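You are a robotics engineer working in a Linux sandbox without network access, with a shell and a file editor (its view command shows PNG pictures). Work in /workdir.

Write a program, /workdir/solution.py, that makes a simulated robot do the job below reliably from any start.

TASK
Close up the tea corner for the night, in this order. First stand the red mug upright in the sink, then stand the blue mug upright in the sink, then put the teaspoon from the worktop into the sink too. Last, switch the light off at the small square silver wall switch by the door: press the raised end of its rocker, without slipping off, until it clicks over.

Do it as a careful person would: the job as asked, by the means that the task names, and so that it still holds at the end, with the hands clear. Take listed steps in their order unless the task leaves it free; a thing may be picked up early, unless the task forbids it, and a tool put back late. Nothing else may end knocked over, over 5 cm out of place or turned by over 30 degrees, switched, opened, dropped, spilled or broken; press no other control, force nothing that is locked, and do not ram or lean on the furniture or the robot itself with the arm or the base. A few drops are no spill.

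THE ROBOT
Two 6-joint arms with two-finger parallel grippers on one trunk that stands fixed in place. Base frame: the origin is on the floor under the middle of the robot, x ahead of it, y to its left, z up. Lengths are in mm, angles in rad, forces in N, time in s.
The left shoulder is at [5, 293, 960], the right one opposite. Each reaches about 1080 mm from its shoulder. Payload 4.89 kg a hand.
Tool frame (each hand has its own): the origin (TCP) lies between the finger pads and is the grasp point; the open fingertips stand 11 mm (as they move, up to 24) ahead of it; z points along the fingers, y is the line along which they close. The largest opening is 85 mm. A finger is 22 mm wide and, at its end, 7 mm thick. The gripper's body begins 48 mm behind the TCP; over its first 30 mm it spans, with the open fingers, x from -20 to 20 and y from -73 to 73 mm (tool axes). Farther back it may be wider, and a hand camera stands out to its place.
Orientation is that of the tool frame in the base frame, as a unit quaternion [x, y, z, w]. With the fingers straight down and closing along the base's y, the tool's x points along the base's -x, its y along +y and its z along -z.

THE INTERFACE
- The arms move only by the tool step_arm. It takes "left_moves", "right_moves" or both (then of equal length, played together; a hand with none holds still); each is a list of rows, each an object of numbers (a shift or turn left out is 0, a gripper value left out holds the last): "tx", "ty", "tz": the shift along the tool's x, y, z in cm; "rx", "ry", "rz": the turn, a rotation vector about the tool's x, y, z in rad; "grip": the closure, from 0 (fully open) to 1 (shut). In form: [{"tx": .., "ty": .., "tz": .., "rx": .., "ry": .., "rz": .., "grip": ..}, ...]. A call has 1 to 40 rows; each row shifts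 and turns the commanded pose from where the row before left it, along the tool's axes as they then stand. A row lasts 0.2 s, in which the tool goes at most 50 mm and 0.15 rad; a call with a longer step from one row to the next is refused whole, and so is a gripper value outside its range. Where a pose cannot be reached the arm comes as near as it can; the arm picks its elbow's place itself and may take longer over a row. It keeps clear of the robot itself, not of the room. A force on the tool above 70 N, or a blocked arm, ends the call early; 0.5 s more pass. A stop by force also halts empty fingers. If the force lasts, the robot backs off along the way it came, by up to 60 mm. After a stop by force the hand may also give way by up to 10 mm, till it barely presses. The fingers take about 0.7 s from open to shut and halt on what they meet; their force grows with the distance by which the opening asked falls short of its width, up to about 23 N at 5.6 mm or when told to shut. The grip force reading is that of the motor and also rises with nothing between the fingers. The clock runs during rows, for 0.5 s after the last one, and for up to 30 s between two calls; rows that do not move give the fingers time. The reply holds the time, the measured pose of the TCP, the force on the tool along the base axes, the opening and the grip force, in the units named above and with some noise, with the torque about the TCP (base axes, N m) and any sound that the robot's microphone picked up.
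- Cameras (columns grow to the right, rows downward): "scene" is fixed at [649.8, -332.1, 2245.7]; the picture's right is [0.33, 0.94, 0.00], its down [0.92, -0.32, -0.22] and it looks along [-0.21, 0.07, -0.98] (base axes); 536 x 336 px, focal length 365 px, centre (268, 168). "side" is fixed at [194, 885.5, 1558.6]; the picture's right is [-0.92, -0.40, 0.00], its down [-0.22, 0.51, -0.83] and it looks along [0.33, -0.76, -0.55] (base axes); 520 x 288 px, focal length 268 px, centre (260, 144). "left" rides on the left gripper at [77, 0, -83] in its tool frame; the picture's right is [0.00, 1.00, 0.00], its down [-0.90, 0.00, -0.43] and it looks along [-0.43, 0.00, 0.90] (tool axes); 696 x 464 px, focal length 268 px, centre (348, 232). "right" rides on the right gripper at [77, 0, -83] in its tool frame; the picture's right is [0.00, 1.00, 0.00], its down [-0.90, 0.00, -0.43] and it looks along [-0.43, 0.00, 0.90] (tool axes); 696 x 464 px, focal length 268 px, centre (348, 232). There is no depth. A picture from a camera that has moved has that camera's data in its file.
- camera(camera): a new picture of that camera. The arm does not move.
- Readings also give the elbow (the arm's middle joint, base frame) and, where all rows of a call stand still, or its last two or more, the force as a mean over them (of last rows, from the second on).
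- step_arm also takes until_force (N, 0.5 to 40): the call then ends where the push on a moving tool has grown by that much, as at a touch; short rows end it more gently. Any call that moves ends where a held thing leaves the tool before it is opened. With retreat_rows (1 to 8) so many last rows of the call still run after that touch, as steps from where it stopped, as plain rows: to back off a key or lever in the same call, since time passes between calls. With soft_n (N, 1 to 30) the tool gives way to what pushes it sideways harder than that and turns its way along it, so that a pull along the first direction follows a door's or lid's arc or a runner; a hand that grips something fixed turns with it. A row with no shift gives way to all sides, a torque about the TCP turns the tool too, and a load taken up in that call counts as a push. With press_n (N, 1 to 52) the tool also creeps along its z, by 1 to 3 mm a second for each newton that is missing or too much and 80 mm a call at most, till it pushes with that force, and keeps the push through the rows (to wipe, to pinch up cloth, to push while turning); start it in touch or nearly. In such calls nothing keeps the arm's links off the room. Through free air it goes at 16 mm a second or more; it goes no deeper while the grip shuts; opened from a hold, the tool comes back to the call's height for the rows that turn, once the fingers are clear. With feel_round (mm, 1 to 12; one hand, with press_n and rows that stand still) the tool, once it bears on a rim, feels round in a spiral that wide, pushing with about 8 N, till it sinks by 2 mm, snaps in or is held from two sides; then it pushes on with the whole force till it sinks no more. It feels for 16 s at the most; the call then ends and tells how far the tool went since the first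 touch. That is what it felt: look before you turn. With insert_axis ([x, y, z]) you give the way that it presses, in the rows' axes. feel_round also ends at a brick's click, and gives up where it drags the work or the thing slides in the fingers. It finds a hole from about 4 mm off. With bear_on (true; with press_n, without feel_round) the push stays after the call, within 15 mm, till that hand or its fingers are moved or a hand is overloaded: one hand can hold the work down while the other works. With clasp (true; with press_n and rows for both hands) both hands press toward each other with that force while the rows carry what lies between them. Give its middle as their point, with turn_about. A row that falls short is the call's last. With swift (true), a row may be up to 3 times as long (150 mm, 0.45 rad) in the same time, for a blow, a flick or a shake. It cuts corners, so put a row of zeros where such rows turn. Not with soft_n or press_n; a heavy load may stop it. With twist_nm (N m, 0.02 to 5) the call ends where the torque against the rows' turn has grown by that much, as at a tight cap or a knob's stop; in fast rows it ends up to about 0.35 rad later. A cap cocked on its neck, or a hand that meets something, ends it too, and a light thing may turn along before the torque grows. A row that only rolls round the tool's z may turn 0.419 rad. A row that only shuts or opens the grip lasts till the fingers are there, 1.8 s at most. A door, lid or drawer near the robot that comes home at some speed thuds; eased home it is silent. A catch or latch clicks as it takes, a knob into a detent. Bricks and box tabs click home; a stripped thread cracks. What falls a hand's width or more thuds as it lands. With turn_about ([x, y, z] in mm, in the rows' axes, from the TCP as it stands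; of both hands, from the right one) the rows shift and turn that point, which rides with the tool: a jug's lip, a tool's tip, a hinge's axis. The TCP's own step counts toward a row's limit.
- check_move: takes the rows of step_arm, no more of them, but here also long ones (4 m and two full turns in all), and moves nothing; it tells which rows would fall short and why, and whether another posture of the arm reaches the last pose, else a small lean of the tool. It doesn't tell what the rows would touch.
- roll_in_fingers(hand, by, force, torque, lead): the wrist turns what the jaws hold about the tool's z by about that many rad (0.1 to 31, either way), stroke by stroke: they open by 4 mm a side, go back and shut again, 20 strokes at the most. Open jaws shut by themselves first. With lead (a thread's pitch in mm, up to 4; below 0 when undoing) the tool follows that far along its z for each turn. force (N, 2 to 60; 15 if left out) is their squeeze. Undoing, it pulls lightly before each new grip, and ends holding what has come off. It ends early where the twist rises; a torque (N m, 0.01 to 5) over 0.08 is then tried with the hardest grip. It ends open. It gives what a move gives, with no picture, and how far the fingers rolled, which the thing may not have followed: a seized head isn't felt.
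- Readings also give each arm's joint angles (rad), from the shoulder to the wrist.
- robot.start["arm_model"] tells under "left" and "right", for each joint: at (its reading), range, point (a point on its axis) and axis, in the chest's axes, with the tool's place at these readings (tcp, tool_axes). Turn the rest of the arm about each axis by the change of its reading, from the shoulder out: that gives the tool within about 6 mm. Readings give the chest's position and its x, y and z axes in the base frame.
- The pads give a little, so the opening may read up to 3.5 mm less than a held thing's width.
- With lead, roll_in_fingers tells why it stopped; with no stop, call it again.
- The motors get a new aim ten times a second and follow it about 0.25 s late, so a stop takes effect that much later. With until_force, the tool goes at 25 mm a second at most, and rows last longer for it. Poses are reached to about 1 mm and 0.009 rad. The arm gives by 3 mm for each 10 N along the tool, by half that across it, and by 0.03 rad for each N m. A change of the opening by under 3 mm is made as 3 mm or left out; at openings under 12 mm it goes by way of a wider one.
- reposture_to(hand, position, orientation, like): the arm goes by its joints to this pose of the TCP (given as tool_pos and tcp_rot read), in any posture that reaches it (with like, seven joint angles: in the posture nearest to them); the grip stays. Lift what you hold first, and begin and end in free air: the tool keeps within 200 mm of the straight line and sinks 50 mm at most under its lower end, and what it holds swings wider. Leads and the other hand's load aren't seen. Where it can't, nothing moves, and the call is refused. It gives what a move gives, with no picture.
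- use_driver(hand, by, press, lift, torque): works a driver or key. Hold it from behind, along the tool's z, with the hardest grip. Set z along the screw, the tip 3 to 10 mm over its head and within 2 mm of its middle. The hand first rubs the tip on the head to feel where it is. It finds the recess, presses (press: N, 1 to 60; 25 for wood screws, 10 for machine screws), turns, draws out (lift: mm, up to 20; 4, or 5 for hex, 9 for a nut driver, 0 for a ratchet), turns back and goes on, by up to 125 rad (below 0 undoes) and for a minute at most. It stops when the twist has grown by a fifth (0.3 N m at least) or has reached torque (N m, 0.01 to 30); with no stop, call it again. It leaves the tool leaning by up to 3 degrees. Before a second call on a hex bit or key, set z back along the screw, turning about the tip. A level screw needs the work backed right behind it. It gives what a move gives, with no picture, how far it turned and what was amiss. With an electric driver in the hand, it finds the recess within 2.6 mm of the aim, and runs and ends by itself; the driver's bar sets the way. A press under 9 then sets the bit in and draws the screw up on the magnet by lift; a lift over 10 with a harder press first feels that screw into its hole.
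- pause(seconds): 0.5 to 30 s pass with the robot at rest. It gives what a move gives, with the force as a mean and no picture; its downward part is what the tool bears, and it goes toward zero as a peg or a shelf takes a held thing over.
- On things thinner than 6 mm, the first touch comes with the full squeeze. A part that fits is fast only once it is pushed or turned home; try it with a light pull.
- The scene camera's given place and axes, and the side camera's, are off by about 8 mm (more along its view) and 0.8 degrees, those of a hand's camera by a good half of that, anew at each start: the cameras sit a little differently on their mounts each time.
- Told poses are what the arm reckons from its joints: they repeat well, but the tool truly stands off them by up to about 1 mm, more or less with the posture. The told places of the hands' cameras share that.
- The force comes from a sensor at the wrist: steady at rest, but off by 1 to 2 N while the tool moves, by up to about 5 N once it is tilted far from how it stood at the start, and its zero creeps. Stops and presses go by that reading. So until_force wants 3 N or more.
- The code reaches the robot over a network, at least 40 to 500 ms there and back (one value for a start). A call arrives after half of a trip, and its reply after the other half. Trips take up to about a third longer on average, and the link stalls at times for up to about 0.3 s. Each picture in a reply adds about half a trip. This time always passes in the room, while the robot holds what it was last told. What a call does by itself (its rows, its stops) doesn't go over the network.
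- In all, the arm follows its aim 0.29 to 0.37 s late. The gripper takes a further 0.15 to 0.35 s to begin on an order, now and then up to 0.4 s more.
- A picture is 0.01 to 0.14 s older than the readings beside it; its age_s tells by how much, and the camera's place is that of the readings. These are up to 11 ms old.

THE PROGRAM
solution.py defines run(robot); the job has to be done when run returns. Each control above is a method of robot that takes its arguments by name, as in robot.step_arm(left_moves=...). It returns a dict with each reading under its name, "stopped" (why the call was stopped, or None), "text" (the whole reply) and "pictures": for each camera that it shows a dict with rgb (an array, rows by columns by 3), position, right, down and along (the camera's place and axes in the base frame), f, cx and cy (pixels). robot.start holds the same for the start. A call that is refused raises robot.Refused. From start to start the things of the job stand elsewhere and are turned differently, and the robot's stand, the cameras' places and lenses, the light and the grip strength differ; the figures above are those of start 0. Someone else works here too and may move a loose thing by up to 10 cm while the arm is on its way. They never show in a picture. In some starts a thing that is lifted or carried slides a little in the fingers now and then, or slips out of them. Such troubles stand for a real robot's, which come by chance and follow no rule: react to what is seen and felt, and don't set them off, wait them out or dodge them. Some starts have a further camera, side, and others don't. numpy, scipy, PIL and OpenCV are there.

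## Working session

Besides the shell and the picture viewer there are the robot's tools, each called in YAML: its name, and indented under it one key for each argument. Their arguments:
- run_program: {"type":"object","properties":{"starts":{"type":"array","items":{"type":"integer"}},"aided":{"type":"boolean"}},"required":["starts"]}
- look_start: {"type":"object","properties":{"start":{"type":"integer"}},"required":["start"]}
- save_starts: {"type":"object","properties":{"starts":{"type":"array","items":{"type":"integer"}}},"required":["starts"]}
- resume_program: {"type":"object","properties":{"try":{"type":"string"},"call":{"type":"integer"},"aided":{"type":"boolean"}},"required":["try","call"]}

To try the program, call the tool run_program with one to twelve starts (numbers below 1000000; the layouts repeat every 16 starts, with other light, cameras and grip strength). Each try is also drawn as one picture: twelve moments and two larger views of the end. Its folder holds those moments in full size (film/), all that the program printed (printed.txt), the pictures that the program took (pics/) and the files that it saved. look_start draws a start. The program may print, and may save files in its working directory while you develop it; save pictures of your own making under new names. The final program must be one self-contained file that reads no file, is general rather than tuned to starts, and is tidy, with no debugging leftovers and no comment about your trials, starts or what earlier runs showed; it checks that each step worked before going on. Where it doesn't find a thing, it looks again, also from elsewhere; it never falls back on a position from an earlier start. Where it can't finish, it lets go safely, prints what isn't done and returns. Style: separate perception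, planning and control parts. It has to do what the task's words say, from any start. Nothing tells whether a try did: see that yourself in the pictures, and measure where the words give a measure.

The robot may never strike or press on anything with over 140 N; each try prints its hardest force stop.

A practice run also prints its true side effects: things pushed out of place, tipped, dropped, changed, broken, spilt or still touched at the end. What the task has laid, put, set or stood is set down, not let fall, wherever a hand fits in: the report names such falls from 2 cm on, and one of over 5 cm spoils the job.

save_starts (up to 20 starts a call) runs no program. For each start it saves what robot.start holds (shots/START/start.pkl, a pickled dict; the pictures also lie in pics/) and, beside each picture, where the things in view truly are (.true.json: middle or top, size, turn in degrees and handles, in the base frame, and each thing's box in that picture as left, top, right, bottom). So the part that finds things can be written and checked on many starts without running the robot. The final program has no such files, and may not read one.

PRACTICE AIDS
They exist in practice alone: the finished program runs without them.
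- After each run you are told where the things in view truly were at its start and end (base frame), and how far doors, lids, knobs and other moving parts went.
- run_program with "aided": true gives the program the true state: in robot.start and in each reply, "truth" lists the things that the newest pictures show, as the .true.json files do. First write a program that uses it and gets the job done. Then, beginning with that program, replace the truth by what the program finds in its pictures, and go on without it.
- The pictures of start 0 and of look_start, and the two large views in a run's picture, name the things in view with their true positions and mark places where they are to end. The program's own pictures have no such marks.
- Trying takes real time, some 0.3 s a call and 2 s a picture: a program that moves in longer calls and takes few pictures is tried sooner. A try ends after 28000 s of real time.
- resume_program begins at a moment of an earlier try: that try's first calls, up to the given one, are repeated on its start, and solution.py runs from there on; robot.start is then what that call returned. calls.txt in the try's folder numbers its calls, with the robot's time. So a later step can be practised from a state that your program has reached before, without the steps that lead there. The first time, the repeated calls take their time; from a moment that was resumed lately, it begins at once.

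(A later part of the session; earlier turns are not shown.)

```bash
cd /workdir; cat parts/a_head.py parts/b1_views.py parts/b2_camera.py
```

```text
"""Close up the tea corner: red mug, blue mug and teaspoon into the sink, then the light off.

Lengths are in mm, angles in rad, forces in N. A tool pose is (x, y, z, yaw, lean): the fingers
point straight down at lean 0 and tip towards the direction yaw as lean grows.
"""
from dataclasses import dataclass, field
from functools import partial

import cv2
import numpy as np
from scipy.optimize import least_squares, minimize
from scipy.spatial.transform import Rotation

# ======================================================================================
# Shapes of the things (where they stand is measured in every run)
# ======================================================================================

FULL_OPENING = 85.0
MUG_RADIUS, MUG_HEIGHT, MUG_WALL = 39.0, 95.0, 4.5
MUG_HANDLE = np.array([(45, 80), (58, 81), (69, 72), (73, 56), (69, 39), (58, 27), (45, 22)], float)
SPOON_LENGTH, SPOON_HEIGHT, SPOON_BOWL_AT = 140.0, 14.0, 47.0
KETTLE_RADIUS, KETTLE_HEIGHT, KETTLE_HANDLE_REACH = 89.0, 240.0, 140.0
PLATE = 43.0                      # half the side of the switch's plate
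ROCKER = (21.2, 28.0, 0.8, 6.4)   # half width, half height, how far its ends stand out, its thickness

# The counter's frame: origin at worktop height over the middle of the bowl, x towards the wall.
WORKTOP = (-320.0, 300.0, -372.0, 830.0)
FLANGE = (-225.0, 275.0, -269.5, 269.5)
BOWL_MOUTH = (183.0, 229.0)
BOWL_FLOOR = (173.0, 218.0)
BOWL_DEPTH = 170.0
DRAIN = (22.0, 0.0, 45.0)
TAP = [(230, 0, 0), (230, 0, 250), (200, 0, 315), (135, 0, 342), (70, 0, 315), (38, 0, 250), (37, 0, 210)]
TAP_LEVER = [(228, -66, 40), (234, -66, 155)]
SHELF_FRONT, SHELF_UNDERSIDE, BACK_WALL = 80.0, 620.0, 315.0
SHELF_BRACKETS = (-80.0, 585.0)


# ======================================================================================
# Geometry
# ======================================================================================

UP = np.array([0.0, 0.0, 1.0])


def wrap(angle):
    return (angle + np.pi) % (2 * np.pi) - np.pi


def heading(angle):
    """Level unit vector(s) in the direction of angle."""
    angle = np.asarray(angle, float)
    return np.stack([np.cos(angle), np.sin(angle), np.zeros_like(angle)], -1)


def circle(radius, count=24):
    return radius * heading(np.linspace(0, 2 * np.pi, count, endpoint=False))


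def grid(*values):
    """All combinations of the values, one to a row."""
    return np.stack(np.meshgrid(*values, indexing="ij"), -1).reshape(-1, len(values))


def tool_axes(pose):
    """Rotation matrix (columns: tool x, y, z) of one pose or of an array of poses."""
    pose = np.asarray(pose, float)
    ahead, side = heading(pose[..., 3]), heading(pose[..., 3] + np.pi / 2)
    cos, sin = np.cos(pose[..., 4:5]), np.sin(pose[..., 4:5])
    return np.stack([-ahead * cos - UP * sin, side, ahead * sin - UP * cos], -1)


def make_pose(position, yaw, lean=0.0):
    return np.array([*position, yaw, lean], float)


def raised(pose, height):
    return pose + np.array([0.0, 0.0, height, 0.0, 0.0])


def tip_reach(opening):
    """How far the fingertips stand ahead of the TCP at this opening."""
    return float(np.interp(opening, (0, 25, 45, 65, 85), (24.0, 23.5, 21.5, 17.5, 11.0)))


@dataclass
class Counter:
    """The counter's frame within the base frame."""
    origin: np.ndarray
    yaw: float

    @property
    def axes(self):
        return np.stack([heading(self.yaw), heading(self.yaw + np.pi / 2), UP], -1)

    @property
    def top(self):
        return self.origin[2]

    @property
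    def floor(self):
        return self.origin[2] - BOWL_DEPTH

    def to_base(self, points):
        return np.asarray(points, float) @ self.axes.T + self.origin

    def to_local(self, points):
        return (np.asarray(points, float) - self.origin) @ self.axes

    def in_bowl(self, point):
        x, y, z = self.to_local(point)
        return abs(x) < BOWL_MOUTH[0] and abs(y) < BOWL_MOUTH[1] and z < -BOWL_DEPTH / 2


@dataclass
class Thing:
    """A loose thing: the middle of its foot, and the direction of its handle (spoon: its bowl)."""
    kind: str
    foot: np.ndarray
    yaw: float

    def is_near(self, other, distance):
        """Whether another sighting puts the thing at about the same place, turned about alike."""
        turn = 0.0 if self.yaw is None or other.yaw is None else wrap(self.yaw - other.yaw)
        return np.linalg.norm(self.foot - other.foot) < distance and abs(turn) < 0.3

    def posts(self):
        """Upright cylinders (foot, radius, height) that enclose a mug or the kettle."""
        if self.kind == "kettle":
            handle, switch = (KETTLE_HANDLE_REACH - 30) * heading(self.yaw), 100 * heading(self.yaw - np.pi / 3)
            return [(self.foot, KETTLE_RADIUS, KETTLE_HEIGHT), (self.foot + handle, 38, KETTLE_HEIGHT - 25),
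                    (self.foot + switch, 24, 50)]
        if self.kind == "spoon":
            return []
        if self.yaw is None:
            return [(self.foot, MUG_RADIUS, MUG_HEIGHT), (self.foot, 77, MUG_HEIGHT - 8)]
        return [(self.foot, MUG_RADIUS, MUG_HEIGHT), (self.foot + 60 * heading(self.yaw), 17, MUG_HEIGHT - 8)]

    def outline(self):
        """Points on the thing's surface, in the base frame."""
        if self.kind == "spoon":
            along = np.linspace(-SPOON_LENGTH / 2, SPOON_LENGTH / 2, 8)[:, None] * heading(self.yaw)
            bowl = SPOON_BOWL_AT * heading(self.yaw) + 15 * heading(self.yaw + np.array([-1, 1]) * np.pi / 2)
            return self.foot + np.vstack([along, bowl])
        ring = MUG_RADIUS * heading(np.linspace(0, 2 * np.pi, 12, endpoint=False))
        handle = (MUG_HANDLE[1::2, :1] + 5) * heading(self.yaw) + MUG_HANDLE[1::2, 1:] * UP
        return self.foot + np.vstack([ring, ring + MUG_HEIGHT * UP, handle])




@dataclass
class Switch:
    """The middle of the rocker's face, and its tilt: above zero when the upper end is raised."""
    middle: np.ndarray
    tilt: float
    counter: Counter

    @property
    def axes(self):
        """Across the rocker, out of its face, and up along it."""
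        return self.counter.axes @ Rotation.from_rotvec((-self.tilt, 0, 0)).as_matrix()
# ======================================================================================
# Perception: pictures and edge fitting
# ======================================================================================

class View:
    """A picture together with its camera's place; `clear` is 0 where the hand hides the room."""

    def __init__(self, picture):
        self.rgb = picture["rgb"].astype(np.float32)
        self.position = np.array(picture["position"], float)
        self.axes = Rotation.from_matrix(np.array([picture[k] for k in ("right", "down", "along")]).T).as_matrix()
        self.focal = float(picture["f"])
        self.centre = np.array([picture["cx"], picture["cy"]]) - 0.5
        self.clear = np.ones(self.rgb.shape[:2], np.float32)

    def project(self, points):
        seen = (np.asarray(points, float) - self.position) @ self.axes
        return self.centre + self.focal * seen[..., :2] / np.maximum(seen[..., 2:], 1e-3)

    def on_plane(self, pixels, normal, offset):
        """Where the pixels' rays meet the plane of points p with p @ normal == offset."""
        slopes = (np.asarray(pixels, float) - self.centre) / self.focal
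        rays = np.concatenate([slopes, np.ones_like(slopes[..., :1])], -1) @ self.axes.T
        return self.position + rays * ((offset - self.position @ normal) / (rays @ normal))[..., None]

    def look_up(self, image, points):
        """Values of image where points appear, and whether they are in sight."""
        pixels = self.project(points)
        return sample(image, pixels), sample(self.clear, pixels) > 0.99

    def cover(self, posts):
        """An image that is 1 where upright cylinders (foot, radius, height) appear."""
        cover = np.zeros_like(self.clear)
        for foot, radius, height in posts:
            points = foot + np.vstack([circle(radius), circle(radius) + height * UP])
            points = points[(points - self.position) @ self.axes[:, 2] > 10]
            if len(points):
                cv2.fillConvexPoly(cover, cv2.convexHull(np.round(self.project(points)).astype(np.int32)), 1.0)
        return cv2.dilate(cover, np.ones((3, 3)))


def sample(image, pixels):
    """Interpolated values of an image at an array of (column, row) pairs; zero outside it."""
    flat = np.clip(pixels, -9, 9999).reshape(-1, 2).astype(np.float32)
    padded = np.vstack([flat, np.zeros((-len(flat) % 512 + 512, 2), np.float32)]).reshape(-1, 512, 2)
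    values = cv2.remap(image, padded, None, cv2.INTER_LINEAR, borderMode=cv2.BORDER_CONSTANT)
    return values.reshape(-1, *image.shape[2:])[:len(flat)].reshape(*pixels.shape[:-1], *image.shape[2:])


def blur(image, sigma):
    return cv2.GaussianBlur(image, (0, 0), sigma)


def segment(start, end, across, count):
    """Edge samples on a straight line: point, direction, and the way in which the image rises."""
    start, end = np.array(start, float), np.array(end, float)
    points = start + (end - start) * (np.arange(count)[:, None] + 0.5) / count
    along = (end - start) / np.linalg.norm(end - start)
    return np.stack(np.broadcast_arrays(points, along, np.array(across, float)), 1)


def placed(edges, axes, origin):
    """Edge samples of a model, turned by axes and shifted to origin."""
    edges = edges @ axes.T
    edges[:, 0] += origin
    return edges


def edge_normals(view, edges):
    """Pixels of edge samples and the unit normals that point to their higher side."""
    pixels = view.project(edges[:, 0])
    along, across = (view.project(edges[:, 0] + 0.2 * edges[:, k]) - pixels for k in (1, 2))
    normals = along[:, ::-1] * (1, -1) / (np.linalg.norm(along, axis=1, keepdims=True) + 1e-9)
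    return pixels, normals * np.where(np.sum(normals * across, 1) < 0, -1, 1)[:, None]


def trace_edges(view, image, edges, reach, least_step):
    """For each sample the nearby pixel where image rises most, its normal, and whether one was found."""
    pixels, normals = edge_normals(view, edges)
    steps = np.arange(-reach - 1.5, reach + 1.6, 0.5)
    lines = pixels[:, None] + normals[:, None] * steps[:, None]
    profile, in_sight = sample(image, lines), sample(view.clear, lines).min(1) > 0.99
    rise = profile[:, 4:] - profile[:, :-4]
    peak = 1 + np.argmax(rise[:, 1:-1] * (1 - 0.4 * (steps[3:-3] / reach) ** 2), 1)
    before, at, after = (rise[np.arange(len(rise)), peak + k] for k in (-1, 0, 1))
    offset = steps[peak + 2] + np.clip(0.25 * (after - before) / np.maximum(2 * at - before - after, 1e-6), -0.5, 0.5)
    return pixels + normals * offset[:, None], normals, np.where(in_sight, at > least_step, np.nan)


def fit_edges(channels, guess, spread, reaches):
    """Fits parameters to edges; returns them with the share of edges in sight that then agree.

    channels lists (view, image, model, least step), where model(parameters) gives edge samples.
    guess and spread are the prior; reaches are the search distances (pixels) of successive rounds.
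    """
    guess, spread = np.array(guess, float), np.array(spread, float)
    parameters = guess

    def misses(scaled, traces):
        return np.concatenate([np.sum((view.project(model(guess + scaled * spread)[:, 0]) - pixels) * normals, 1)[found == 1]
                               for (view, _, model, _), (pixels, normals, found) in zip(channels, traces)])

    for reach in reaches:
        traces = [trace_edges(view, image, model(parameters), reach, step) for view, image, model, step in channels]
        scale = max(0.5, reach / 5)
        scaled = least_squares(lambda scaled: np.r_[np.arcsinh(misses(scaled, traces) / scale), scaled],
                               (parameters - guess) / spread, method="lm", max_nfev=12 * len(guess)).x
        parameters = guess + scaled * spread
    in_sight = sum(np.sum(np.isfinite(found)) for _, _, found in traces)
    return parameters, np.sum(np.abs(misses(scaled, traces)) < 0.6 * reach) / max(in_sight, 12)


class HandCamera:
    """A hand's camera. How it really sits on its mount is measured from the open finger pads."""

    MOUNT_SPREAD = (4.0, 4.0, 6.0, 0.005, 0.005, 0.005)

    def __init__(self, start, side):
        told = View(start["pictures"][side])
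        self.tool_axes = told.axes.T @ Rotation.from_quat(start[f"{side}_tcp_rot"]).as_matrix()
        self.tool_origin = (np.array(start[f"{side}_tool_pos"]) - told.position) @ told.axes
        self.error = np.zeros(6)
        self._open_pictures, self._calibrated = [], False

    @staticmethod
    def _pad_edges():
        """Edges of both pads of the open hand, in the tool frame: light side strips, dark faces."""
        face = FULL_OPENING / 2 + 0.6
        pad = np.vstack([segment((10.6, face + 1.35, -25), (10.6, face + 1.35, 4), (0, 1, 0), 14),
                         segment((10.6, face + 6.8, -24), (10.6, face + 6.8, -6), (0, -1, 0), 10),
                         segment((10.6, face + 2.3, -26.1), (10.6, face + 5.8, -26.1), (0, 0, 1), 4),
                         segment((10.6, face, 8.05), (10.6, face + 5.8, 8.05), (0, 0, 1), 4),
                         segment((-11.2, face, -25), (-11.2, face, 2), (-1, 0, 0), 12),
                         segment((7, face, 11.4), (-7, face, 11.4), (0, 0, 1), 6)])
        return np.vstack([pad, pad * (1, -1, 1)])

    def _calibrate(self, pictures):
        """Measures the mount in pictures taken with the hand fully open."""
        pads = placed(self._pad_edges(), self.tool_axes, self.tool_origin)
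        views = [View(picture) for picture in pictures]
        for view in views:
            view.position, view.axes = np.zeros(3), np.eye(3)
        images = [np.log(blur(view.rgb.mean(2), 0.7) + 15) for view in views]

        shifts = grid(np.arange(-12, 12.1, 0.8), np.arange(-12, 12.1, 0.8), np.arange(-21, 21.1, 1.5))
        pixels, normals = views[0].project(pads[:, 0] - shifts[:, None]), edge_normals(views[0], pads)[1]
        mean = np.mean(images, 0)
        contrast = np.clip(sample(mean, pixels + 1.8 * normals) - sample(mean, pixels - 1.8 * normals), -0.1, 0.3)
        rough = np.r_[shifts[np.argmax(contrast.mean(1))], 0, 0, 0]

        def model(error):
            back = Rotation.from_rotvec(-error[3:]).as_matrix()
            return placed(pads, back, -back @ error[:3])

        channels = [(view, image, model, 0.06) for view, image in zip(views, images)]
        error, agreement = fit_edges(channels, rough, self.MOUNT_SPREAD, (4, 2.5, 2))
        if agreement > 0.7:
            self.error, self._calibrated = error, True

    def view(self, picture, opening):
        """The picture with the camera's corrected place, and the hand masked out."""
        if opening > FULL_OPENING - 0.5 and not (self._calibrated and len(self._open_pictures) >= 3):
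            self._open_pictures = self._open_pictures[-2:] + [picture]
            self._calibrate(self._open_pictures)
        view = View(picture)
        axes, origin = view.axes @ self.tool_axes, view.position + view.axes @ self.tool_origin
        view.position = view.position + view.axes @ self.error[:3]
        view.axes = view.axes @ Rotation.from_rotvec(self.error[3:]).as_matrix()
        half, tip = opening / 2, tip_reach(opening)
        pad = [(11.5, half - 0.7, tip + 1), (11.5, half + 9, tip - 1), (11.5, half - 0.7, tip - 39),
               (9, half + 15, tip - 14), (9, half + 20, tip - 39)]
        links = [(15, half + 1, tip - 42), (15, half + 10, tip - 34), (15, half + 24, tip - 44),
                 (21, half / 2 + 4, -54), (21, 8, -72), (12, 76, -62), (12, 76, -72)]
        palm = [(22, -40, -49), (22, 40, -49), (22, -40, -72), (22, 40, -72)]
        for part in (pad, links, palm):
            for side in (-1, 1):
                corners = np.vstack([np.array(part) * (face, side, 1) for face in (-1, 1)])
                outline = cv2.convexHull(np.round(view.project(origin + corners @ axes.T)).astype(np.int32))
                cv2.fillConvexPoly(view.clear, outline, 0.0)
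        return view
```

```bash
cd /workdir; cat parts/b3_room.py parts/b4_switch.py
```

```text
# ======================================================================================
# Perception: the counter and the things on it
# ======================================================================================

def log_colour(view, sigma=0.8):
    return np.log(blur(view.rgb, sigma) + 6)


def warmth(view):
    """High on wood, lower on steel and white, lowest on blue; shading does not change it."""
    logs = log_colour(view)
    return logs[..., 0] - logs[..., 2]


def level_map(view, image, counter, height, xs, ys):
    """Image values on a level grid in the counter's frame, and which of them are in sight."""
    return view.look_up(image, counter.to_base(grid(xs, ys, [height]).reshape(len(xs), len(ys), 3)))


def correlate(image, kernel):
    return cv2.filter2D(image.astype(np.float32), -1, kernel.astype(np.float32), borderType=cv2.BORDER_CONSTANT)


def guess_counter(views):
    """Rough place of the sink: a steel rectangle with wood to its left, its right and in front."""
    cell = 6.0
    xs, ys, span = np.arange(100, 1350, cell), np.arange(-850, 851, cell), np.arange(-70, 71) * cell
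    images = [np.clip(warmth(view), 0.35, 0.85) for view in views]
    best, best_score = None, -np.inf
    for height in np.arange(850, 971, 30):
        maps = [level_map(view, image, Counter(np.zeros(3), 0.0), height, xs, ys) for view, image in zip(views, images)]
        seen = sum(in_sight for _, in_sight in maps)
        wood = sum((values - 0.6) * in_sight for values, in_sight in maps) / np.maximum(seen, 1)
        for yaw in np.arange(-0.24, 0.25, 0.06):
            x, y, _ = Counter(np.zeros(3), yaw).to_local(grid(span, span, [0])).T.reshape(3, len(span), -1)
            off = np.max([FLANGE[0] - x, x - FLANGE[1], FLANGE[2] - y, y - FLANGE[3]], 0)
            kernel = np.where(x < FLANGE[1], np.sign(off) * (np.abs(off) < 45), 0)
            scores = correlate(wood, kernel)
            i, j = np.unravel_index(np.argmax(scores), scores.shape)
            if scores[i, j] > best_score:
                best, best_score = Counter(np.array([xs[i], ys[j], height]), yaw), scores[i, j]
    return best


def fit_counter(views, guess):
    """The counter's frame from the outline of the sink's flange, or None if that isn't seen."""
    front, back, right, left = FLANGE
    outline = np.vstack([segment((front, right + 30, 2), (front, left - 30, 2), (-1, 0, 0), 40),
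                         segment((front + 30, right, 2), (back - 30, right, 2), (0, -1, 0), 40),
                         segment((front + 30, left, 2), (back - 30, left, 2), (0, 1, 0), 40)])

    def model(place):
        return placed(outline, Counter(place[:3], place[3]).axes, place[:3])

    channels = [(view, blur(warmth(view), 1.0), model, 0.04) for view in views]
    place, agreement = fit_edges(channels, np.r_[guess.origin, guess.yaw], (30, 30, 30, 0.1), (14, 8, 4, 3))
    return Counter(place[:3], place[3]) if agreement > 0.5 else None


def support_grid(counter, in_sink, cell):
    """Height and grid lines (counter frame) of the sink's floor or of the worktop."""
    if in_sink:
        x, y = BOWL_FLOOR
        return -BOWL_DEPTH, np.arange(-x, x, cell), np.arange(-y, y, cell)
    return 0.0, np.arange(*WORKTOP[:2], cell), np.arange(*WORKTOP[2:], cell)


def mug_paints(view):
    """How surely each pixel shows red glaze and blue glaze, from 0 to 1."""
    red, green, blue = np.moveaxis(log_colour(view), -1, 0)
    return {"red": np.clip((red - green - 0.45) / 0.2, 0, 1) * (blue < green + 0.05),
            "blue": np.clip((blue - red + 0.05) / 0.2, 0, 1)}


def rim_candidates(view, white, counter, in_sink):
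    """Feet of the likeliest upright mugs: centres of white rings at the height of a mug's rim."""
    cell, margin = 2.0, 24
    level, xs, ys = support_grid(counter, in_sink, cell)
    wide = [np.arange(-margin, len(line) + margin) * cell + line[0] for line in (xs, ys)]
    values, in_sight = level_map(view, white, counter, level + MUG_HEIGHT, *wide)
    total, count = np.zeros((2, len(xs), len(ys)))
    for way in heading(np.linspace(0, 2 * np.pi, 48, endpoint=False)):
        on, off = (np.s_[i:i + len(xs), j:j + len(ys)]
                   for i, j, _ in np.round(np.outer((MUG_RADIUS - 3, MUG_RADIUS + 3), way) / cell).astype(int) + margin)
        both = in_sight[on] & in_sight[off]
        total += both * np.clip(values[on] - values[off], -0.1, 0.3)
        count += both
    scores = (total / np.maximum(count, 36)).astype(np.float32)
    if not in_sink:
        scores[np.ix_(np.abs(xs) < BOWL_MOUTH[0], np.abs(ys) < BOWL_MOUTH[1])] = 0
    peaks = np.argwhere((scores == cv2.dilate(scores, np.ones((25, 25)))) & (scores > 0.08))
    return [counter.to_base((xs[i], ys[j], level)) for i, j in sorted(peaks, key=lambda peak: -scores[tuple(peak)])[:5]]


def fit_rim(view, white, rough):
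    """The foot of the mug whose rim fits near the rough foot, or None."""
    out = circle(1.0, 60)
    rim = np.stack([MUG_RADIUS * out + MUG_HEIGHT * UP, np.cross(UP, out), -out], 1)
    pixels_per_mm = view.focal / np.linalg.norm(rough + MUG_HEIGHT * UP - view.position)
    foot, agreement = fit_edges([(view, white, lambda place: placed(rim, np.eye(3), place), 0.05)],
                                rough, (5, 5, 1), np.array([5, 3, 2]) * max(1.0, 0.7 * pixels_per_mm))
    sight = view.position - foot - MUG_HEIGHT * UP
    well_seen = view.look_up(white, foot + rim[:, 0])[1].mean() > 0.55 and sight[2] > 0.42 * np.linalg.norm(sight)
    return np.r_[foot[:2], rough[2]] if well_seen and agreement > 0.7 and abs(foot[2] - rough[2]) < 8 else None


def glaze_evidence(view, paint, foot, cover):
    """How strongly the mug at foot shows a paint on its wall and handle, and where the handle points."""
    if view.look_up(paint, foot + np.vstack([circle(28), circle(16)]) + MUG_HEIGHT * UP)[0].mean() > 0.2:
        return 0.0, None
    offset = (view.position - foot)[:2]
    spread = 0.8 * np.arccos(min(1.0, MUG_RADIUS / np.linalg.norm(offset)))
    around, height = grid(np.arctan2(offset[1], offset[0]) + np.linspace(-spread, spread, 9), np.linspace(55, 88, 5)).T
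    wall = view.look_up(paint, foot + MUG_RADIUS * heading(around) + height[:, None] * UP)[0].mean()

    ways = np.radians(np.arange(0, 360, 4))
    loops = foot + MUG_HANDLE[:, :1] * heading(ways)[:, None] + MUG_HANDLE[:, 1:] * UP
    values, in_sight = view.look_up(paint, loops)
    votes = np.mean((in_sight & (view.look_up(cover, loops)[0] == 0)) * (values - 0.3), 1)
    votes = (np.roll(votes, 1) + 2 * votes + np.roll(votes, -1)) / 4
    best = np.argmax(votes)
    return 2 * wall + max(votes[best], 0.0), ways[best] if votes[best] > 0.04 else None


def find_mugs(view, counter, in_sink):
    """The upright mugs in view on the worktop or in the sink, by colour; yaw is None if not seen."""
    white, paints = log_colour(view, 0.6).min(2), mug_paints(view)
    feet = [fit_rim(view, white, rough) for rough in rim_candidates(view, white, counter, in_sink)]
    feet = [foot for foot in feet if foot is not None]
    cover = view.cover([(foot, MUG_RADIUS, MUG_HEIGHT) for foot in feet])
    found, strengths = {}, {}
    for foot in feet:
        evidence = {name: glaze_evidence(view, paint, foot, cover) for name, paint in paints.items()}
        name = max(evidence, key=lambda name: evidence[name][0])
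        strength, yaw = evidence[name]
        if strength > strengths.get(name, 0.1):
            found[name], strengths[name] = Thing("mug", foot, yaw), strength
    return found


def mug_stands_at(view, name, foot):
    """Whether a view from close beside it shows that mug's wall where it should be."""
    paint = mug_paints(view)[name]
    offset = (view.position - foot)[:2]
    facing = np.arctan2(offset[1], offset[0])
    limb = np.arccos(min(1.0, MUG_RADIUS / np.linalg.norm(offset)))
    shares = []
    for side in (-1, 1):
        around, height = grid(facing + side * limb * np.linspace(0.2, 0.7, 4), np.linspace(40, 86, 6)).T
        values, in_sight = view.look_up(paint, foot + MUG_RADIUS * heading(around) + height[:, None] * UP)
        shares.append(values[in_sight].mean() if in_sight.any() else 1.0)
    return min(shares) > 0.08


def find_kettle(views, counter):
    """The kettle, known by its dark round base under a light body, or None."""
    _, xs, ys = support_grid(counter, False, 4.0)
    feet = counter.to_base(grid(xs, ys, [0.0]))
    darks = [np.clip((60 - blur(view.rgb.max(2), 1.0)) / 20, 0, 1) for view in views]
    parts = [(grid(np.linspace(-1.2, 1.2, 9), [KETTLE_RADIUS - 4], [2, 20]), 1),
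             (grid(np.linspace(-1.2, 1.2, 9), [KETTLE_RADIUS + 5], [0]), 0),
             (grid(np.linspace(-0.7, 0.7, 5), [72], [60, 110, 160]), 0)]
    scores = np.ones(len(feet))
    for points, dark_there in parts:
        hits, count = np.zeros((2, len(feet)))
        for view, dark in zip(views, darks):
            facing = np.arctan2(*(view.position - feet).T[1::-1])[:, None]
            values, in_sight = view.look_up(dark, feet[:, None] + points[:, 1:2] * heading(facing + points[:, 0])
                                            + points[:, 2:] * UP)
            hits += np.sum(in_sight * (1 - np.abs(values - dark_there)), 1)
            count += in_sight.sum(1)
        scores *= hits / np.maximum(count, len(points))
    if scores.max() < 0.5:
        return None
    foot = feet[np.argmax(scores)]
    foot = feet[(scores > 0.9 * scores.max()) & (np.linalg.norm(feet - foot, axis=1) < 20)].mean(0)
    ways, votes = np.radians(np.arange(0, 360, 5)), 0
    bars = foot + (KETTLE_HANDLE_REACH - 12) * heading(ways)[:, None] + np.linspace(75, 175, 6)[:, None] * UP
    for view, dark in zip(views, darks):
        values, in_sight = view.look_up(dark, bars)
        in_sight &= view.look_up(view.cover([(foot, KETTLE_RADIUS, 25), (foot, 72, KETTLE_HEIGHT)]), bars)[0] == 0
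        beyond = counter.to_local(view.on_plane(view.project(bars), UP, counter.top))[..., 1] > WORKTOP[3]
        votes = votes + np.sum((in_sight & ~beyond) * (values - 0.3), 1)
    return Thing("kettle", foot, np.angle(np.exp(1j * ways[votes >= votes.max() - 0.5]).sum()))


class SpoonSearch:
    """Looks for a spoon's shape where a view differs from the bare worktop or the sink's bare floor.

    With `before`, an earlier view from the same place, only what has changed since then counts;
    that lets the search take in the flange, the drain and the floor's edges too.
    """

    CELL, LYING_HEIGHT = 1.5, 8.0

    def __init__(self, view, counter, in_sink, others, before=None):
        self.counter = counter
        self.level, self.xs, self.ys = support_grid(counter, in_sink, self.CELL)
        points = grid(self.xs, self.ys, [self.level + self.LYING_HEIGHT]).reshape(len(self.xs), len(self.ys), 3)
        x, y, points = points[..., 0], points[..., 1], counter.to_base(points)
        logs, usable = view.look_up(log_colour(view, 0.5), points)
        usable &= view.look_up(view.cover([post for thing in others for post in thing.posts()]), points)[0] == 0
        if in_sink:
            over = counter.to_local(view.on_plane(view.project(points), UP, counter.top))
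            usable &= (np.abs(over[..., :2]) < np.array(BOWL_MOUTH) - 4).all(-1)
            steel = np.ones_like(usable)
            plain = ((np.hypot(x - DRAIN[0], y - DRAIN[1]) > DRAIN[2])
                     & (np.abs(x) < BOWL_FLOOR[0] - 25) & (np.abs(y) < BOWL_FLOOR[1] - 25))
        else:
            usable &= (np.abs(x) > BOWL_MOUTH[0] - 25) | (np.abs(y) > BOWL_MOUTH[1] - 25)
            steel = (x > FLANGE[0] - 8) & (y > FLANGE[2] - 8) & (y < FLANGE[3] + 8)
            plain = ~steel & (x > WORKTOP[0] + 6) & (x < WORKTOP[1] - 25) & (y > WORKTOP[2] + 8) & (y < WORKTOP[3] - 8)
        if before is None:
            usable &= plain
        odd = self._oddness(logs, usable, steel)
        if before is not None:
            earlier = self._oddness(before.look_up(log_colour(before, 0.5), points)[0], usable, steel)
            odd = odd - cv2.dilate(np.maximum(earlier, 0), np.ones((3, 3)))
        self.usable = usable.astype(np.float32)
        self.odd = blur(np.clip(odd, 0, 1).astype(np.float32) * self.usable, 0.7)

    @staticmethod
    def _oddness(logs, usable, steel):
        """About 1 on chrome, which is greyer, darker or lighter than wood and busier than matt steel."""
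        def off_median(values):
            coded = np.clip(128 + 100 * usable * (values - np.median(values[usable])), 0, 255).astype(np.uint8)
            return (coded.astype(np.float32) - cv2.medianBlur(coded, 37)) / 100

        if not usable.any():
            return np.zeros(usable.shape, np.float32)
        light = logs.mean(-1)
        busy = blur(np.abs(light - blur(light, 1.6)), 1.0)
        on_steel = (busy - 1.5 * np.median(busy[usable])) / 0.035
        on_wood = np.maximum(-off_median(logs[..., 0] - logs[..., 2]) / 0.2, (np.abs(off_median(light)) - 0.2) / 0.3)
        return np.where(steel, on_steel, on_wood).astype(np.float32)

    def _match(self, places):
        """For places (x and y of the bowl, yaw): how well both bowl and handle stand out."""
        cos, sin = np.cos(places[:, 2:]), np.sin(places[:, 2:])

        def means(points):
            x = places[:, :1] + cos * points[:, 0] - sin * points[:, 1]
            y = places[:, 1:2] + sin * points[:, 0] + cos * points[:, 1]
            cells = np.stack([y - self.ys[0], x - self.xs[0]], -1) / self.CELL
            return sample(self.odd, cells).mean(1), sample(self.usable, cells).mean(1)

        def on(points):
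            odd, usable = means(points)
            return odd / np.maximum(usable, 0.75)

        def off(points):
            odd, usable = means(points)
            return (odd + 0.04) / (usable + 0.08)

        arc, stem = heading(np.linspace(0.35, np.pi - 0.35, 9))[:, :2], np.linspace(-114, -28, 22)
        halves = [on(arc * (19, 11 * side)) - off(arc * (29, 21 * side)) for side in (-1, 1)]
        flanks = [off(np.vstack([grid(stem, [10 * side]), grid([-127, -133], [0])])) for side in (-1, 1)]
        bowl = (np.minimum(*halves) + sum(halves)) / 3
        handle = on(grid(stem, [-2, 0, 2])) - (np.maximum(*flanks) + sum(flanks)) / 3
        return np.sqrt(np.maximum(bowl, 0) * np.maximum(handle, 0))

    def confirms(self, spoon):
        """Whether the spoon still lies there, though the fingers may hide part of it."""
        bowl = self.counter.to_local(spoon.foot + SPOON_BOWL_AT * heading(spoon.yaw))
        nearby = grid(np.arange(-8, 9, 2), np.arange(-8, 9, 2), np.arange(-0.09, 0.1, 0.03))
        return self._match(np.r_[bowl[:2], spoon.yaw - self.counter.yaw] + nearby).max() > 0.3

    def best(self):
        """The spoon, or None."""
        blobs = blur(self.odd, 9 / self.CELL) - blur(self.odd, 22 / self.CELL)
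        peaks = np.argwhere((blobs == cv2.dilate(blobs, np.ones((15, 15)))) & (blobs > 0.04))
        matches = []
        for i, j in sorted(peaks, key=lambda peak: -blobs[tuple(peak)])[:12]:
            place = np.array([self.xs[i], self.ys[j], 0.0])
            for shifts, turns in ((np.arange(-9, 10, 3), np.arange(-np.pi, np.pi, 0.06)),
                                  (np.arange(-3, 3.1, 0.75), np.arange(-0.06, 0.061, 0.01))):
                places = place + grid(shifts, shifts, turns)
                scores = self._match(places)
                place = places[np.argmax(scores)]
            matches.append((scores.max(), *place))
        score, x, y, yaw = max(matches, default=(0, 0, 0, 0))
        if score < 0.42:
            return None
        foot = self.counter.to_base(np.array([x, y, self.level]) - SPOON_BOWL_AT * heading(yaw))
        return Thing("spoon", foot, self.counter.yaw + yaw)


# ======================================================================================
# Perception: the light switch
# ======================================================================================

def guess_switch(views, counter):
    """Rough middle of the rocker on the wall to the right: light on a darker plate in all views."""
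    cell = 4.0
    xs, zs, span = np.arange(-620, 320, cell), np.arange(0, 700, cell), np.arange(-16, 17) * cell
    x, z = np.abs(np.meshgrid(span, span, indexing="ij"))
    rocker = (x < ROCKER[0] - 3) & (z < ROCKER[1] - 3)
    plate = [(np.maximum(x, z) < PLATE - 3) & beyond for beyond in (x > ROCKER[0] + 3, z > ROCKER[1] + 3)]
    wall = np.maximum(x, z) > PLATE + 8
    images = [log_colour(view) for view in views]
    best, best_score = None, 0.12
    for y in np.arange(-1000, -550, 10.0):
        points = counter.to_base(grid(xs, [y], zs).reshape(len(xs), len(zs), 3))
        scores = []
        for view, image in zip(views, images):
            logs, in_sight = view.look_up(image, points)

            def mean(values, region):
                return correlate(values, region / region.sum())

            blue, warm = logs[..., 2], logs[..., 0] - logs[..., 2]
            lighter = mean(blue, rocker) - np.maximum(*(mean(blue, part) for part in plate))
            greyer = mean(warm, wall) - mean(warm, rocker)
            scores.append(np.where(mean(in_sight, wall | rocker) > 0.99, np.minimum(lighter, 2.5 * greyer), 0))
        scores = np.sort(scores, 0)[-2]
        if scores.max() > best_score:
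            best, best_score = points.reshape(-1, 3)[np.argmax(scores)], scores.max()
    return best


def rocker_outline(near):
    """Edge samples round the dished rocker, in its frame; on the near side its flank shows too."""
    width, height, dish, flank = ROCKER
    edges = []
    for end in (-1, 1):
        edges.append(segment((3 - width, dish, end * height), (width - 3, dish, end * height), (0, 0, -end), 8))
        for side in (-1, 1):
            back = -flank * (side == near)
            edges.append(segment((side * width, back, 0), (side * width, back + dish, end * height), (-side, 0, 0), 6))
    return np.vstack(edges)


def fit_switch(views, counter, rough):
    """The switch from its rocker's outline, or None if the views don't agree on it."""
    def model(outline, values):
        return placed(outline, Switch(values[:3], values[3], counter).axes, values[:3])

    outlines = [rocker_outline(np.sign((view.position - rough) @ counter.axes[:, 0])) for view in views]
    channels = [(view, log_colour(view, 0.7)[..., 2].copy(), partial(model, outline), 0.04)
                for view, outline in zip(views, outlines)]
    values, agreement = fit_edges(channels, np.r_[rough, 0.0], (15, 30, 10, 0.15), (7, 4, 3, 2.5))
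    return Switch(values[:3], values[3], counter) if agreement > 0.6 else None


def brightness(view):
    return float(np.median(view.rgb.mean(2)[view.clear > 0]))
```

```bash
cd /workdir; cat parts/c_planning.py parts/d_control.py
```

```text
# ======================================================================================
# Planning
# ======================================================================================

ROOMY = 28.0          # more clearance than this earns a plan nothing
LEAST_CLEARANCE = 6.0
CARRY_GAP = 35.0      # between a carried thing and the worktop
HOVER = 60.0          # over a grasp, for a last look
SET_DOWN_GAP = 30.0   # the last stretch of setting down is done by touch
OPENINGS = {"mug": 40.0, "spoon": 28.0}
MUG_GRIP_DEPTH = 11.0
SPOON_GRIP_AT = -15.0
LEANS = (0.0, 0.2, -0.2, 0.38, -0.38, 0.55, -0.55)
# The sink fills from its far side, so that the near side stays free for what comes later.
FAVOURITE_SPOTS = {"red": (-90.0, -95.0), "blue": (-90.0, 25.0), "spoon": (-10.0, 130.0)}
KEEP_FREE_FROM = {"red": -35.0, "blue": 75.0, "spoon": np.inf}


class ArmModel:
    """Closed-form kinematics of one arm, in the elbow-up posture that it starts in."""

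    def __init__(self, start, side):
        model = start["arm_model"][side]
        points = np.array(model["point"]) + np.array(start["chest position"])
        base, shoulder, _, elbow, wrist1, wrist2, flange = points
        along = np.array(model["tool_axes"][2])
        inward = np.array(model["axis"][1]) * (-1 if side == "left" else 1)
        self.sign = 1 if side == "left" else -1
        self.base = base
        self.shoulder_offset = (shoulder - base) @ inward
        self.forearm_offset = (wrist1 - base) @ inward
        self.wrist_offset = (wrist2 - base) @ inward
        self.upper_arm = np.linalg.norm(np.cross(elbow - shoulder, inward))
        self.forearm = np.linalg.norm(np.cross(wrist1 - elbow, inward))
        self.wrist_link = np.linalg.norm(np.cross(flange - wrist2, along))
        self.hand_length = (np.array(model["tcp"]) + start["chest position"] - wrist2) @ along
        self.roll_limit = model["range"][6][1]

    def bearing(self, position):
        """Direction of the arm's plane when the wrist is at position."""
        offset = position[..., :2] - self.base[:2]
        distance = np.maximum(np.linalg.norm(offset, axis=-1), self.wrist_offset + 1)
        return np.arctan2(offset[..., 1], offset[..., 0]) + self.sign * np.arcsin(self.wrist_offset / distance)

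    def unwind(self, poses):
        """The same poses, with the yaw that lies within the last joint's range."""
        poses = np.array(poses, float)
        bearing = self.bearing(poses[..., :3] - tool_axes(poses)[..., 2] * self.hand_length)
        poses[..., 3] = bearing + wrap(poses[..., 3] - bearing)
        return poses

    def solve(self, poses):
        """For each pose: spheres round the links, and the slack (mm) to the nearest limit."""
        axes = tool_axes(poses)
        wrist3 = poses[:, :3] - axes[..., 2] * self.hand_length
        bearing = self.bearing(wrist3)
        ahead, inward = heading(bearing), heading(bearing - self.sign * np.pi / 2)
        link = self.sign * np.cross(inward, axes[..., 2])
        link /= np.linalg.norm(link, axis=1, keepdims=True) + 1e-9
        wrist2 = wrist3 - link * self.wrist_link
        wrist1 = wrist2 - inward * (self.wrist_offset - self.forearm_offset)
        out, rise = np.sum((wrist1 - self.base) * ahead, 1), wrist1[:, 2] - self.base[2]
        span = np.hypot(out, rise)
        cos = (self.upper_arm ** 2 + span ** 2 - self.forearm ** 2) / (2 * self.upper_arm * span)
        slope = (np.arctan2(rise, out) + np.arccos(np.clip(cos, -1, 1)))[:, None]
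        elbow = self.base + self.upper_arm * (ahead * np.cos(slope) + UP * np.sin(slope))

        bend = np.arccos(np.clip(np.sum(inward * axes[..., 2], 1), -1, 1))
        roll = np.arctan2(-np.sum(link * axes[..., 1], 1), -np.sum(link * axes[..., 0], 1))
        about = poses[:, 3] - bearing
        roll = about + wrap(-roll - about)
        slack = np.min([self.upper_arm + self.forearm - 6 - span, span - 260, out - 40,
                        200 * (2.35 - bend), 200 * (bend - 0.6),
                        200 * (self.roll_limit - 0.1 - np.abs(roll))], 0)

        centres = [elbow + (wrist1 - elbow) * part for part in np.linspace(0, 1, 9)]
        centres += [elbow + inward * self.shoulder_offset, wrist1 - inward * 15, (wrist1 + wrist2) / 2,
                    wrist2, wrist2 - link * 15, (wrist2 + wrist3) / 2, wrist3, wrist3 - axes[..., 2] * 15]
        radii = [65, 55] + [46] * 7 + [70] + [48] * 7
        return np.stack(centres, 1), np.array(radii, float), slack


def hand_spheres(opening, load=None):
    """Spheres (x, y, z, radius, meant to touch) in the tool frame: the hand and what it carries."""
    tip, half = tip_reach(opening), opening / 2
    spheres = [(0, 0, z, 44, 0) for z in (-108, -140, -175, -205)]
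    spheres += [(80, 0, -92, 29, 0), (52, 0, -118, 26, 0)]
    for side in (-1, 1):
        spheres += [(x, side * (half + 4), tip - z, 7, 1) for x in (-5, 5) for z in (7, 24)]
        spheres += [(0, side * (half + 16), tip - 46, 17, 1), (0, side * (36 + half / 2), -50, 19, 0),
                    (0, side * (48 + half / 6), -70, 20, 0), (0, side * 20, -72, 26, 0)]
    if load is not None:
        spheres += [(*point, 0, 1) for point in load]
    return np.array(spheres, float)


@dataclass
class Scene:
    """What the arms have to keep clear of."""
    counter: Counter
    things: dict = field(default_factory=dict)

    def _rods_and_posts(self, skip):
        """Rods (from, to, radius) and upright posts (foot, radius, height), in the base frame."""
        place = self.counter.to_base
        rods = [(place(a), place(b), 15) for chain in (TAP, TAP_LEVER) for a, b in zip(chain, chain[1:])]
        rods += [(place((BACK_WALL, y, 460)), place((130, y, SHELF_UNDERSIDE)), 15) for y in SHELF_BRACKETS]
        posts = []
        for name, thing in self.things.items():
            if name == skip:
                continue
            posts += thing.posts()
            if thing.kind == "spoon":
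                middle, half = thing.foot + 2 * UP, 60 * heading(thing.yaw)
                rods.append((middle - half, middle + half, SPOON_HEIGHT - 2))
        return rods, posts

    def distance(self, points, skip=None):
        """Distance of each point from the furniture and from the loose things other than skip."""
        x, y, z = np.moveaxis(self.counter.to_local(points), -1, 0)
        corner = 40.0
        half = [np.interp(z, (-BOWL_DEPTH, 0), (BOWL_FLOOR[k], BOWL_MOUTH[k] - 3)) - corner for k in (0, 1)]
        dx, dy = np.abs(x) - half[0], np.abs(y) - half[1]
        inside = corner - np.hypot(np.maximum(dx, 0), np.maximum(dy, 0)) - np.minimum(np.maximum(dx, dy), 0)
        beside = np.max([inside, WORKTOP[0] - 40 - x, WORKTOP[2] - y], 0)
        nearest = self._off_corner(beside, z - 3)
        nearest = np.minimum(nearest, np.where(inside > 0, z + BOWL_DEPTH, np.inf))
        nearest = np.minimum(nearest, self._off_corner(SHELF_FRONT - x, SHELF_UNDERSIDE - z))
        nearest = np.minimum(nearest, BACK_WALL - x)
        rods, posts = self._rods_and_posts(skip)
        for a, b, radius in rods:
            offset = points - a
            part = np.clip(offset @ (b - a) / np.dot(b - a, b - a), 0, 1)
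            offset = offset - part[..., None] * (b - a)
            nearest = np.minimum(nearest, np.sqrt(np.einsum("...k,...k", offset, offset)) - radius)
        for foot, radius, height in posts:
            aside = np.hypot(points[..., 0] - foot[0], points[..., 1] - foot[1]) - radius
            nearest = np.minimum(nearest, self._off_corner(aside, points[..., 2] - foot[2] - height))
        return nearest

    @staticmethod
    def _off_corner(a, b):
        """Signed distance from the region where both a and b are negative."""
        return np.hypot(np.maximum(a, 0), np.maximum(b, 0)) + np.minimum(np.maximum(a, b), 0)


@dataclass
class Transfer:
    """Where to take a thing, where to set it down, and its outline and foot in the tool frame."""
    grasp: np.ndarray
    place: np.ndarray
    load: np.ndarray
    foot: np.ndarray

    def follow(self, planned, seen):
        """Shifts the grasp from where the thing was planned with to where it is now seen."""
        turn = wrap(seen.yaw - planned.yaw) if seen.kind == "spoon" else 0.0
        offset = Rotation.from_rotvec(turn * UP).apply(self.grasp[:3] - planned.foot)
        self.grasp = make_pose(seen.foot + offset, self.grasp[3] + turn, self.grasp[4])

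    def foot_at(self, pose):
        """Where the foot of the held thing is at a pose of the hand."""
        return pose[:3] + tool_axes(pose) @ self.foot


class Planner:
    """Chooses grasps, places and routes for one arm."""

    def __init__(self, arm, scene):
        self.arm, self.scene = arm, scene

    def clearance(self, poses, spheres, skip=None):
        """Least gap to the room at each pose, or the joints' slack where that is the tighter."""
        poses = np.atleast_2d(poses)
        links, link_radii, slack = self.arm.solve(poses)
        result = np.where(slack < 0, slack, LEAST_CLEARANCE + 2 * slack)
        fit = slack >= 0
        hand = poses[fit, None, :3] + np.einsum("nij,kj->nki", tool_axes(poses[fit]), spheres[:, :3])
        gaps = self.scene.distance(np.concatenate([hand, links[fit]], 1), skip)
        result[fit] = np.minimum(result[fit], np.min(gaps - np.r_[spheres[:, 3], link_radii], 1))
        return result

    def route(self, start, goal, spheres, skip=None):
        """Waypoints of a short, clear way from start to goal, or None."""
        ends = self.clearance(np.array([start, goal]), spheres, skip)
        if ends[1] < 0:
            return None
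        needed, wanted = min(LEAST_CLEARANCE, ends.min() - 2), min(ROOMY, ends.min())
        best, best_cost = None, np.inf
        for length, way in sorted(self._ways(start, goal), key=lambda option: option[0]):
            if length >= best_cost:
                break
            gaps = self.clearance(subdivide(way, 15.0, 0.08), spheres, skip)
            cost = length + 25 * max(0, wanted - gaps.min()) + 1.0 * np.sum(np.maximum(0, ROOMY - gaps))
            if gaps.min() >= needed and cost < best_cost:
                best, best_cost = way[1:], cost
        return best

    def _ways(self, start, goal):
        """Candidate ways with their lengths: straight, or up and over, drawn back or round the front."""
        front = np.r_[-self.scene.counter.axes[:, 0], 0, 0]
        ways = [[start, goal]]
        for rise in (0, 45, 100, 170, 260):
            for pull in (0, 50, 130):
                a, b = (self._drawn_back(pose, pull, max(start[2], goal[2]) + rise) for pose in (start, goal))
                ways += [[start, a, goal], [start, b, goal], [start, a, b, goal]]
                for detour in (90, 200):
                    for turn in (a, (a + b) / 2, b):
                        ways.append([start, a, np.r_[(a[:3] + b[:3]) / 2, turn[3:]] + detour * front, b, goal])
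        return [(np.linalg.norm(np.diff(way, axis=0)[:, :3], axis=1).sum() + len(way), np.array(way)) for way in ways]

    def _drawn_back(self, pose, pull, height):
        towards = self.arm.base[:2] - pose[:2]
        return np.r_[pose[:2] + pull * towards / np.linalg.norm(towards), height, pose[3:]]

    def viewpoint(self, target, distance, yaw, lean=0.0):
        """A clear pose whose fingers point at target from about distance, near that yaw and lean."""
        options = np.array([(far, turn, tip) for far in (1.0, 0.85, 1.15) for turn in np.arange(-1.5, 1.51, 0.25)
                            for tip in np.arange(0, 0.8, 0.1)])
        poses = np.c_[np.zeros((len(options), 3)), yaw + options[:, 1], options[:, 2]]
        poses[:, :3] = target - tool_axes(poses)[..., 2] * distance * options[:, :1]
        poses = self.arm.unwind(poses)
        costs = np.abs(options - (1.0, 0.0, lean)) @ (8.0, 1.0, 8.0)
        costs[self.clearance(poses, hand_spheres(85)) < ROOMY] = np.inf
        return poses[np.argmin(costs)] if np.isfinite(costs.min()) else None

    def transfer(self, name):
        """The best way to take a thing and set it down in the sink, or None."""
        thing = self.scene.things[name]
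        grasps, costs, families = self._grasps(thing)
        approach = [raised(grasps, HOVER), raised(grasps, SET_DOWN_GAP)]
        costs = costs + self._approach_cost(grasps, approach, hand_spheres(OPENINGS[thing.kind]), name)
        best, best_cost, tried = None, np.inf, []
        for index in np.argsort(costs):
            if costs[index] >= best_cost:
                break
            if tried.count(families[index]) >= 2:
                continue
            tried.append(families[index])
            transfer, cost = self.placement(name, grasps[index])
            if costs[index] + cost < best_cost:
                best, best_cost = transfer, costs[index] + cost
        return best

    def _grasps(self, thing):
        """Candidate grasps with their costs and a key shared by those that carry the thing alike."""
        options = []
        for lean in LEANS:
            if thing.kind == "mug":
                for off_handle in np.radians(np.arange(60, 301, 12)):
                    for side in (-1, 1):
                        around = thing.yaw + off_handle
                        position = (thing.foot + (MUG_RADIUS - MUG_WALL / 2) * heading(around)
                                    + (MUG_HEIGHT - MUG_GRIP_DEPTH) * UP)
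                        cost = 3 * abs(np.sin(off_handle)) + 40 * abs(lean)
                        options.append((make_pose(position, around + side * np.pi / 2, lean), cost, (lean, side)))
            else:
                height = tip_reach(0) * np.cos(lean) + 11 * abs(np.sin(lean)) + 1.5
                for turn in (0, np.pi):
                    position = (thing.foot + SPOON_GRIP_AT * heading(thing.yaw) + height * UP
                                - np.tan(lean) * (height - 8) * heading(thing.yaw + turn))
                    options.append((make_pose(position, thing.yaw + turn, lean), 70 * abs(lean), (lean, turn)))
        grasps, costs, families = zip(*options)
        return self.arm.unwind(grasps), np.array(costs), families

    def _approach_cost(self, poses, approach, spheres, skip):
        """Cost of coming down to each pose by way of approach: zero with room, infinite with none."""
        gap = self.clearance(poses, spheres[spheres[:, 4] == 0], skip)
        for stage in reversed(approach):
            fit = gap >= LEAST_CLEARANCE
            gap[fit] = np.minimum(gap[fit], self.clearance(stage[fit], spheres, skip))
        twist = np.abs(poses[:, 3] - self.arm.bearing(poses[:, :3]))
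        return np.where(gap >= LEAST_CLEARANCE, np.maximum(0, ROOMY - gap) ** 2 / 8 + 1.5 * twist, np.inf)

    def descent(self, place):
        """Waypoints from above the rim down to just over place, slanting in from the worktop's side."""
        aside = np.r_[self.scene.counter.axes[:, 1], 0, 0]
        stages = ((BOWL_DEPTH + CARRY_GAP, 55), (160, 28), (115, 0), (70, 0), (SET_DOWN_GAP, 0))
        return [raised(place, height) + shift * aside for height, shift in stages]

    def placement(self, name, grasp):
        """The best transfer of a thing that is taken at grasp, and the cost of setting it down."""
        thing, counter = self.scene.things[name], self.scene.counter
        axes = tool_axes(grasp)
        load, foot = (thing.outline() - grasp[:3]) @ axes, (thing.foot - grasp[:3]) @ axes
        spots = np.array([(x, y, -BOWL_DEPTH) for x in np.arange(-110, 111, 20) for y in np.arange(-155, 146, 20)], float)
        yaws = np.arange(0, 2 * np.pi, np.pi / 9)
        spots, yaws = np.repeat(spots, len(yaws), 0), np.tile(yaws, len(spots))
        poses = np.c_[counter.to_base(spots), yaws, np.full(len(yaws), grasp[4])]
        poses[:, :3] -= tool_axes(poses) @ foot
        poses = self.arm.unwind(poses)

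        lying = counter.to_local(poses[:, None, :3] + np.einsum("nij,kj->nki", tool_axes(poses), load))
        off_drain = np.hypot(lying[..., 0] - DRAIN[0], lying[..., 1] - DRAIN[1]) - DRAIN[2]
        off_drain = np.where(lying[..., 2] < 5 - BOWL_DEPTH, off_drain, np.inf).min(1)
        fit = (off_drain > 6) & (np.hypot(spots[:, 0] - DRAIN[0], spots[:, 1] - DRAIN[1]) > DRAIN[2])
        fit &= self.arm.solve(poses)[2] > 0
        poses, spots, lying = poses[fit], spots[fit], lying[fit]
        if not len(poses):
            return None, np.inf
        costs = 0.15 * np.linalg.norm(spots[:, :2] - FAVOURITE_SPOTS[name], axis=1)
        costs += 0.7 * np.maximum(0, lying[..., 1].max(1) - KEEP_FREE_FROM[name])
        costs += 1.5 * np.abs(poses[:, 3] - grasp[3])
        costs += self._approach_cost(poses, self.descent(poses), hand_spheres(OPENINGS[thing.kind], load), name)
        best = np.argmin(costs)
        return Transfer(grasp, poses[best], load, foot), costs[best]


def subdivide(way, step, turn):
    """Poses along the waypoints, at most step and turn apart, both ends included."""
    poses = [np.asarray(way[0], float)[None]]
    for a, b in zip(way, way[1:]):
        count = int(np.ceil(max(np.linalg.norm((b - a)[:3]) / step, np.linalg.norm((b - a)[3:]) / turn)))
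        poses.append(a + (b - a) * np.linspace(0, 1, count + 1)[1:, None])
    return np.vstack(poses)


# ======================================================================================
# Control
# ======================================================================================

TRAVEL_STEP, CARRY_STEP, TOUCH_STEP = 40.0, 24.0, 3.0   # mm per row
TURN_STEP = 0.12                                        # rad per row
ROWS_PER_CALL = 40


class Hand:
    """Moves one arm. Rows are steps from the commanded pose, so that pose is kept here."""

    def __init__(self, robot, side):
        self.robot, self.side = robot, side
        self.heard = []
        self.pose = np.zeros(5)
        self._read(robot.start)
        self._aim_at_reading()

    def _read(self, reply):
        self.position = np.array(reply[f"{self.side}_tool_pos"], float)
        self.axes = Rotation.from_quat(reply[f"{self.side}_tcp_rot"]).as_matrix()
        self.force = np.array(reply[f"{self.side}_contact_force"], float)
        self.opening = float(reply[f"{self.side}_grip_width"])
        if reply.get("heard"):
            self.heard.append(str(reply["heard"]))

    def _aim_at_reading(self):
        yaw = np.arctan2(-self.axes[0, 1], self.axes[1, 1])
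        lean = np.arctan2(self.axes[:, 2] @ heading(yaw), -self.axes[2, 2])
        self.pose = make_pose(self.position, self.pose[3] + wrap(yaw - self.pose[3]), lean)
        self._aim_axes = self.axes

    def _send(self, rows, **options):
        reply = self.robot.step_arm(**{f"{self.side}_moves": rows}, **options)
        self._read(reply)
        return reply["stopped"]

    def _rows(self, poses):
        rows, position, axes = [], self.pose[:3], self._aim_axes
        for pose, next_axes in zip(poses, tool_axes(poses)):
            shift = (pose[:3] - position) @ axes / 10
            turn = Rotation.from_matrix(axes.T @ next_axes).as_rotvec()
            rows.append(dict(zip(("tx", "ty", "tz", "rx", "ry", "rz"), map(float, (*shift, *turn)))))
            position, axes = pose[:3], next_axes
        return rows

    def follow(self, waypoints, step=TRAVEL_STEP, opening=None, settle=False, **options):
        """Goes through the waypoints; returns why it was stopped, or None."""
        poses = subdivide([self.pose, *waypoints], step, TURN_STEP)
        poses = np.vstack([poses[1:], poses[[-1] * (2 if settle or len(poses) == 1 else 0)]])
        for first in range(0, len(poses), ROWS_PER_CALL):
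            part = poses[first:first + ROWS_PER_CALL]
            rows = self._rows(part)
            if opening is not None:
                rows[0]["grip"] = 1 - opening / FULL_OPENING
            stopped = self._send(rows, **options)
            if stopped:
                self._aim_at_reading()
                return stopped
            self.pose, self._aim_axes = part[-1], tool_axes(part[-1])
        return None

    def move(self, waypoints, **options):
        """Like follow, through free air: also makes sure that the last waypoint was reached."""
        stopped = self.follow(waypoints, **options)
        for tries_left in (2, 1, 0):
            turn = Rotation.from_matrix(self.axes.T @ self._aim_axes).magnitude()
            if stopped or (np.linalg.norm(self.position - self.pose[:3]) < 3 and turn < 0.025):
                return stopped
            self._aim_at_reading()
            if not tries_left or np.linalg.norm(self.position - waypoints[-1][:3]) > 30:
                break
            stopped = self.follow(waypoints[-1:], settle=True)
        return "the pose was not reached"

    def set_opening(self, opening):
        return self._send([{"grip": 1 - opening / FULL_OPENING}])

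    def rest(self):
        self._read(self.robot.pause(seconds=0.5))

    def picture(self):
        return self.robot.camera(camera=self.side)["pictures"][self.side]
```

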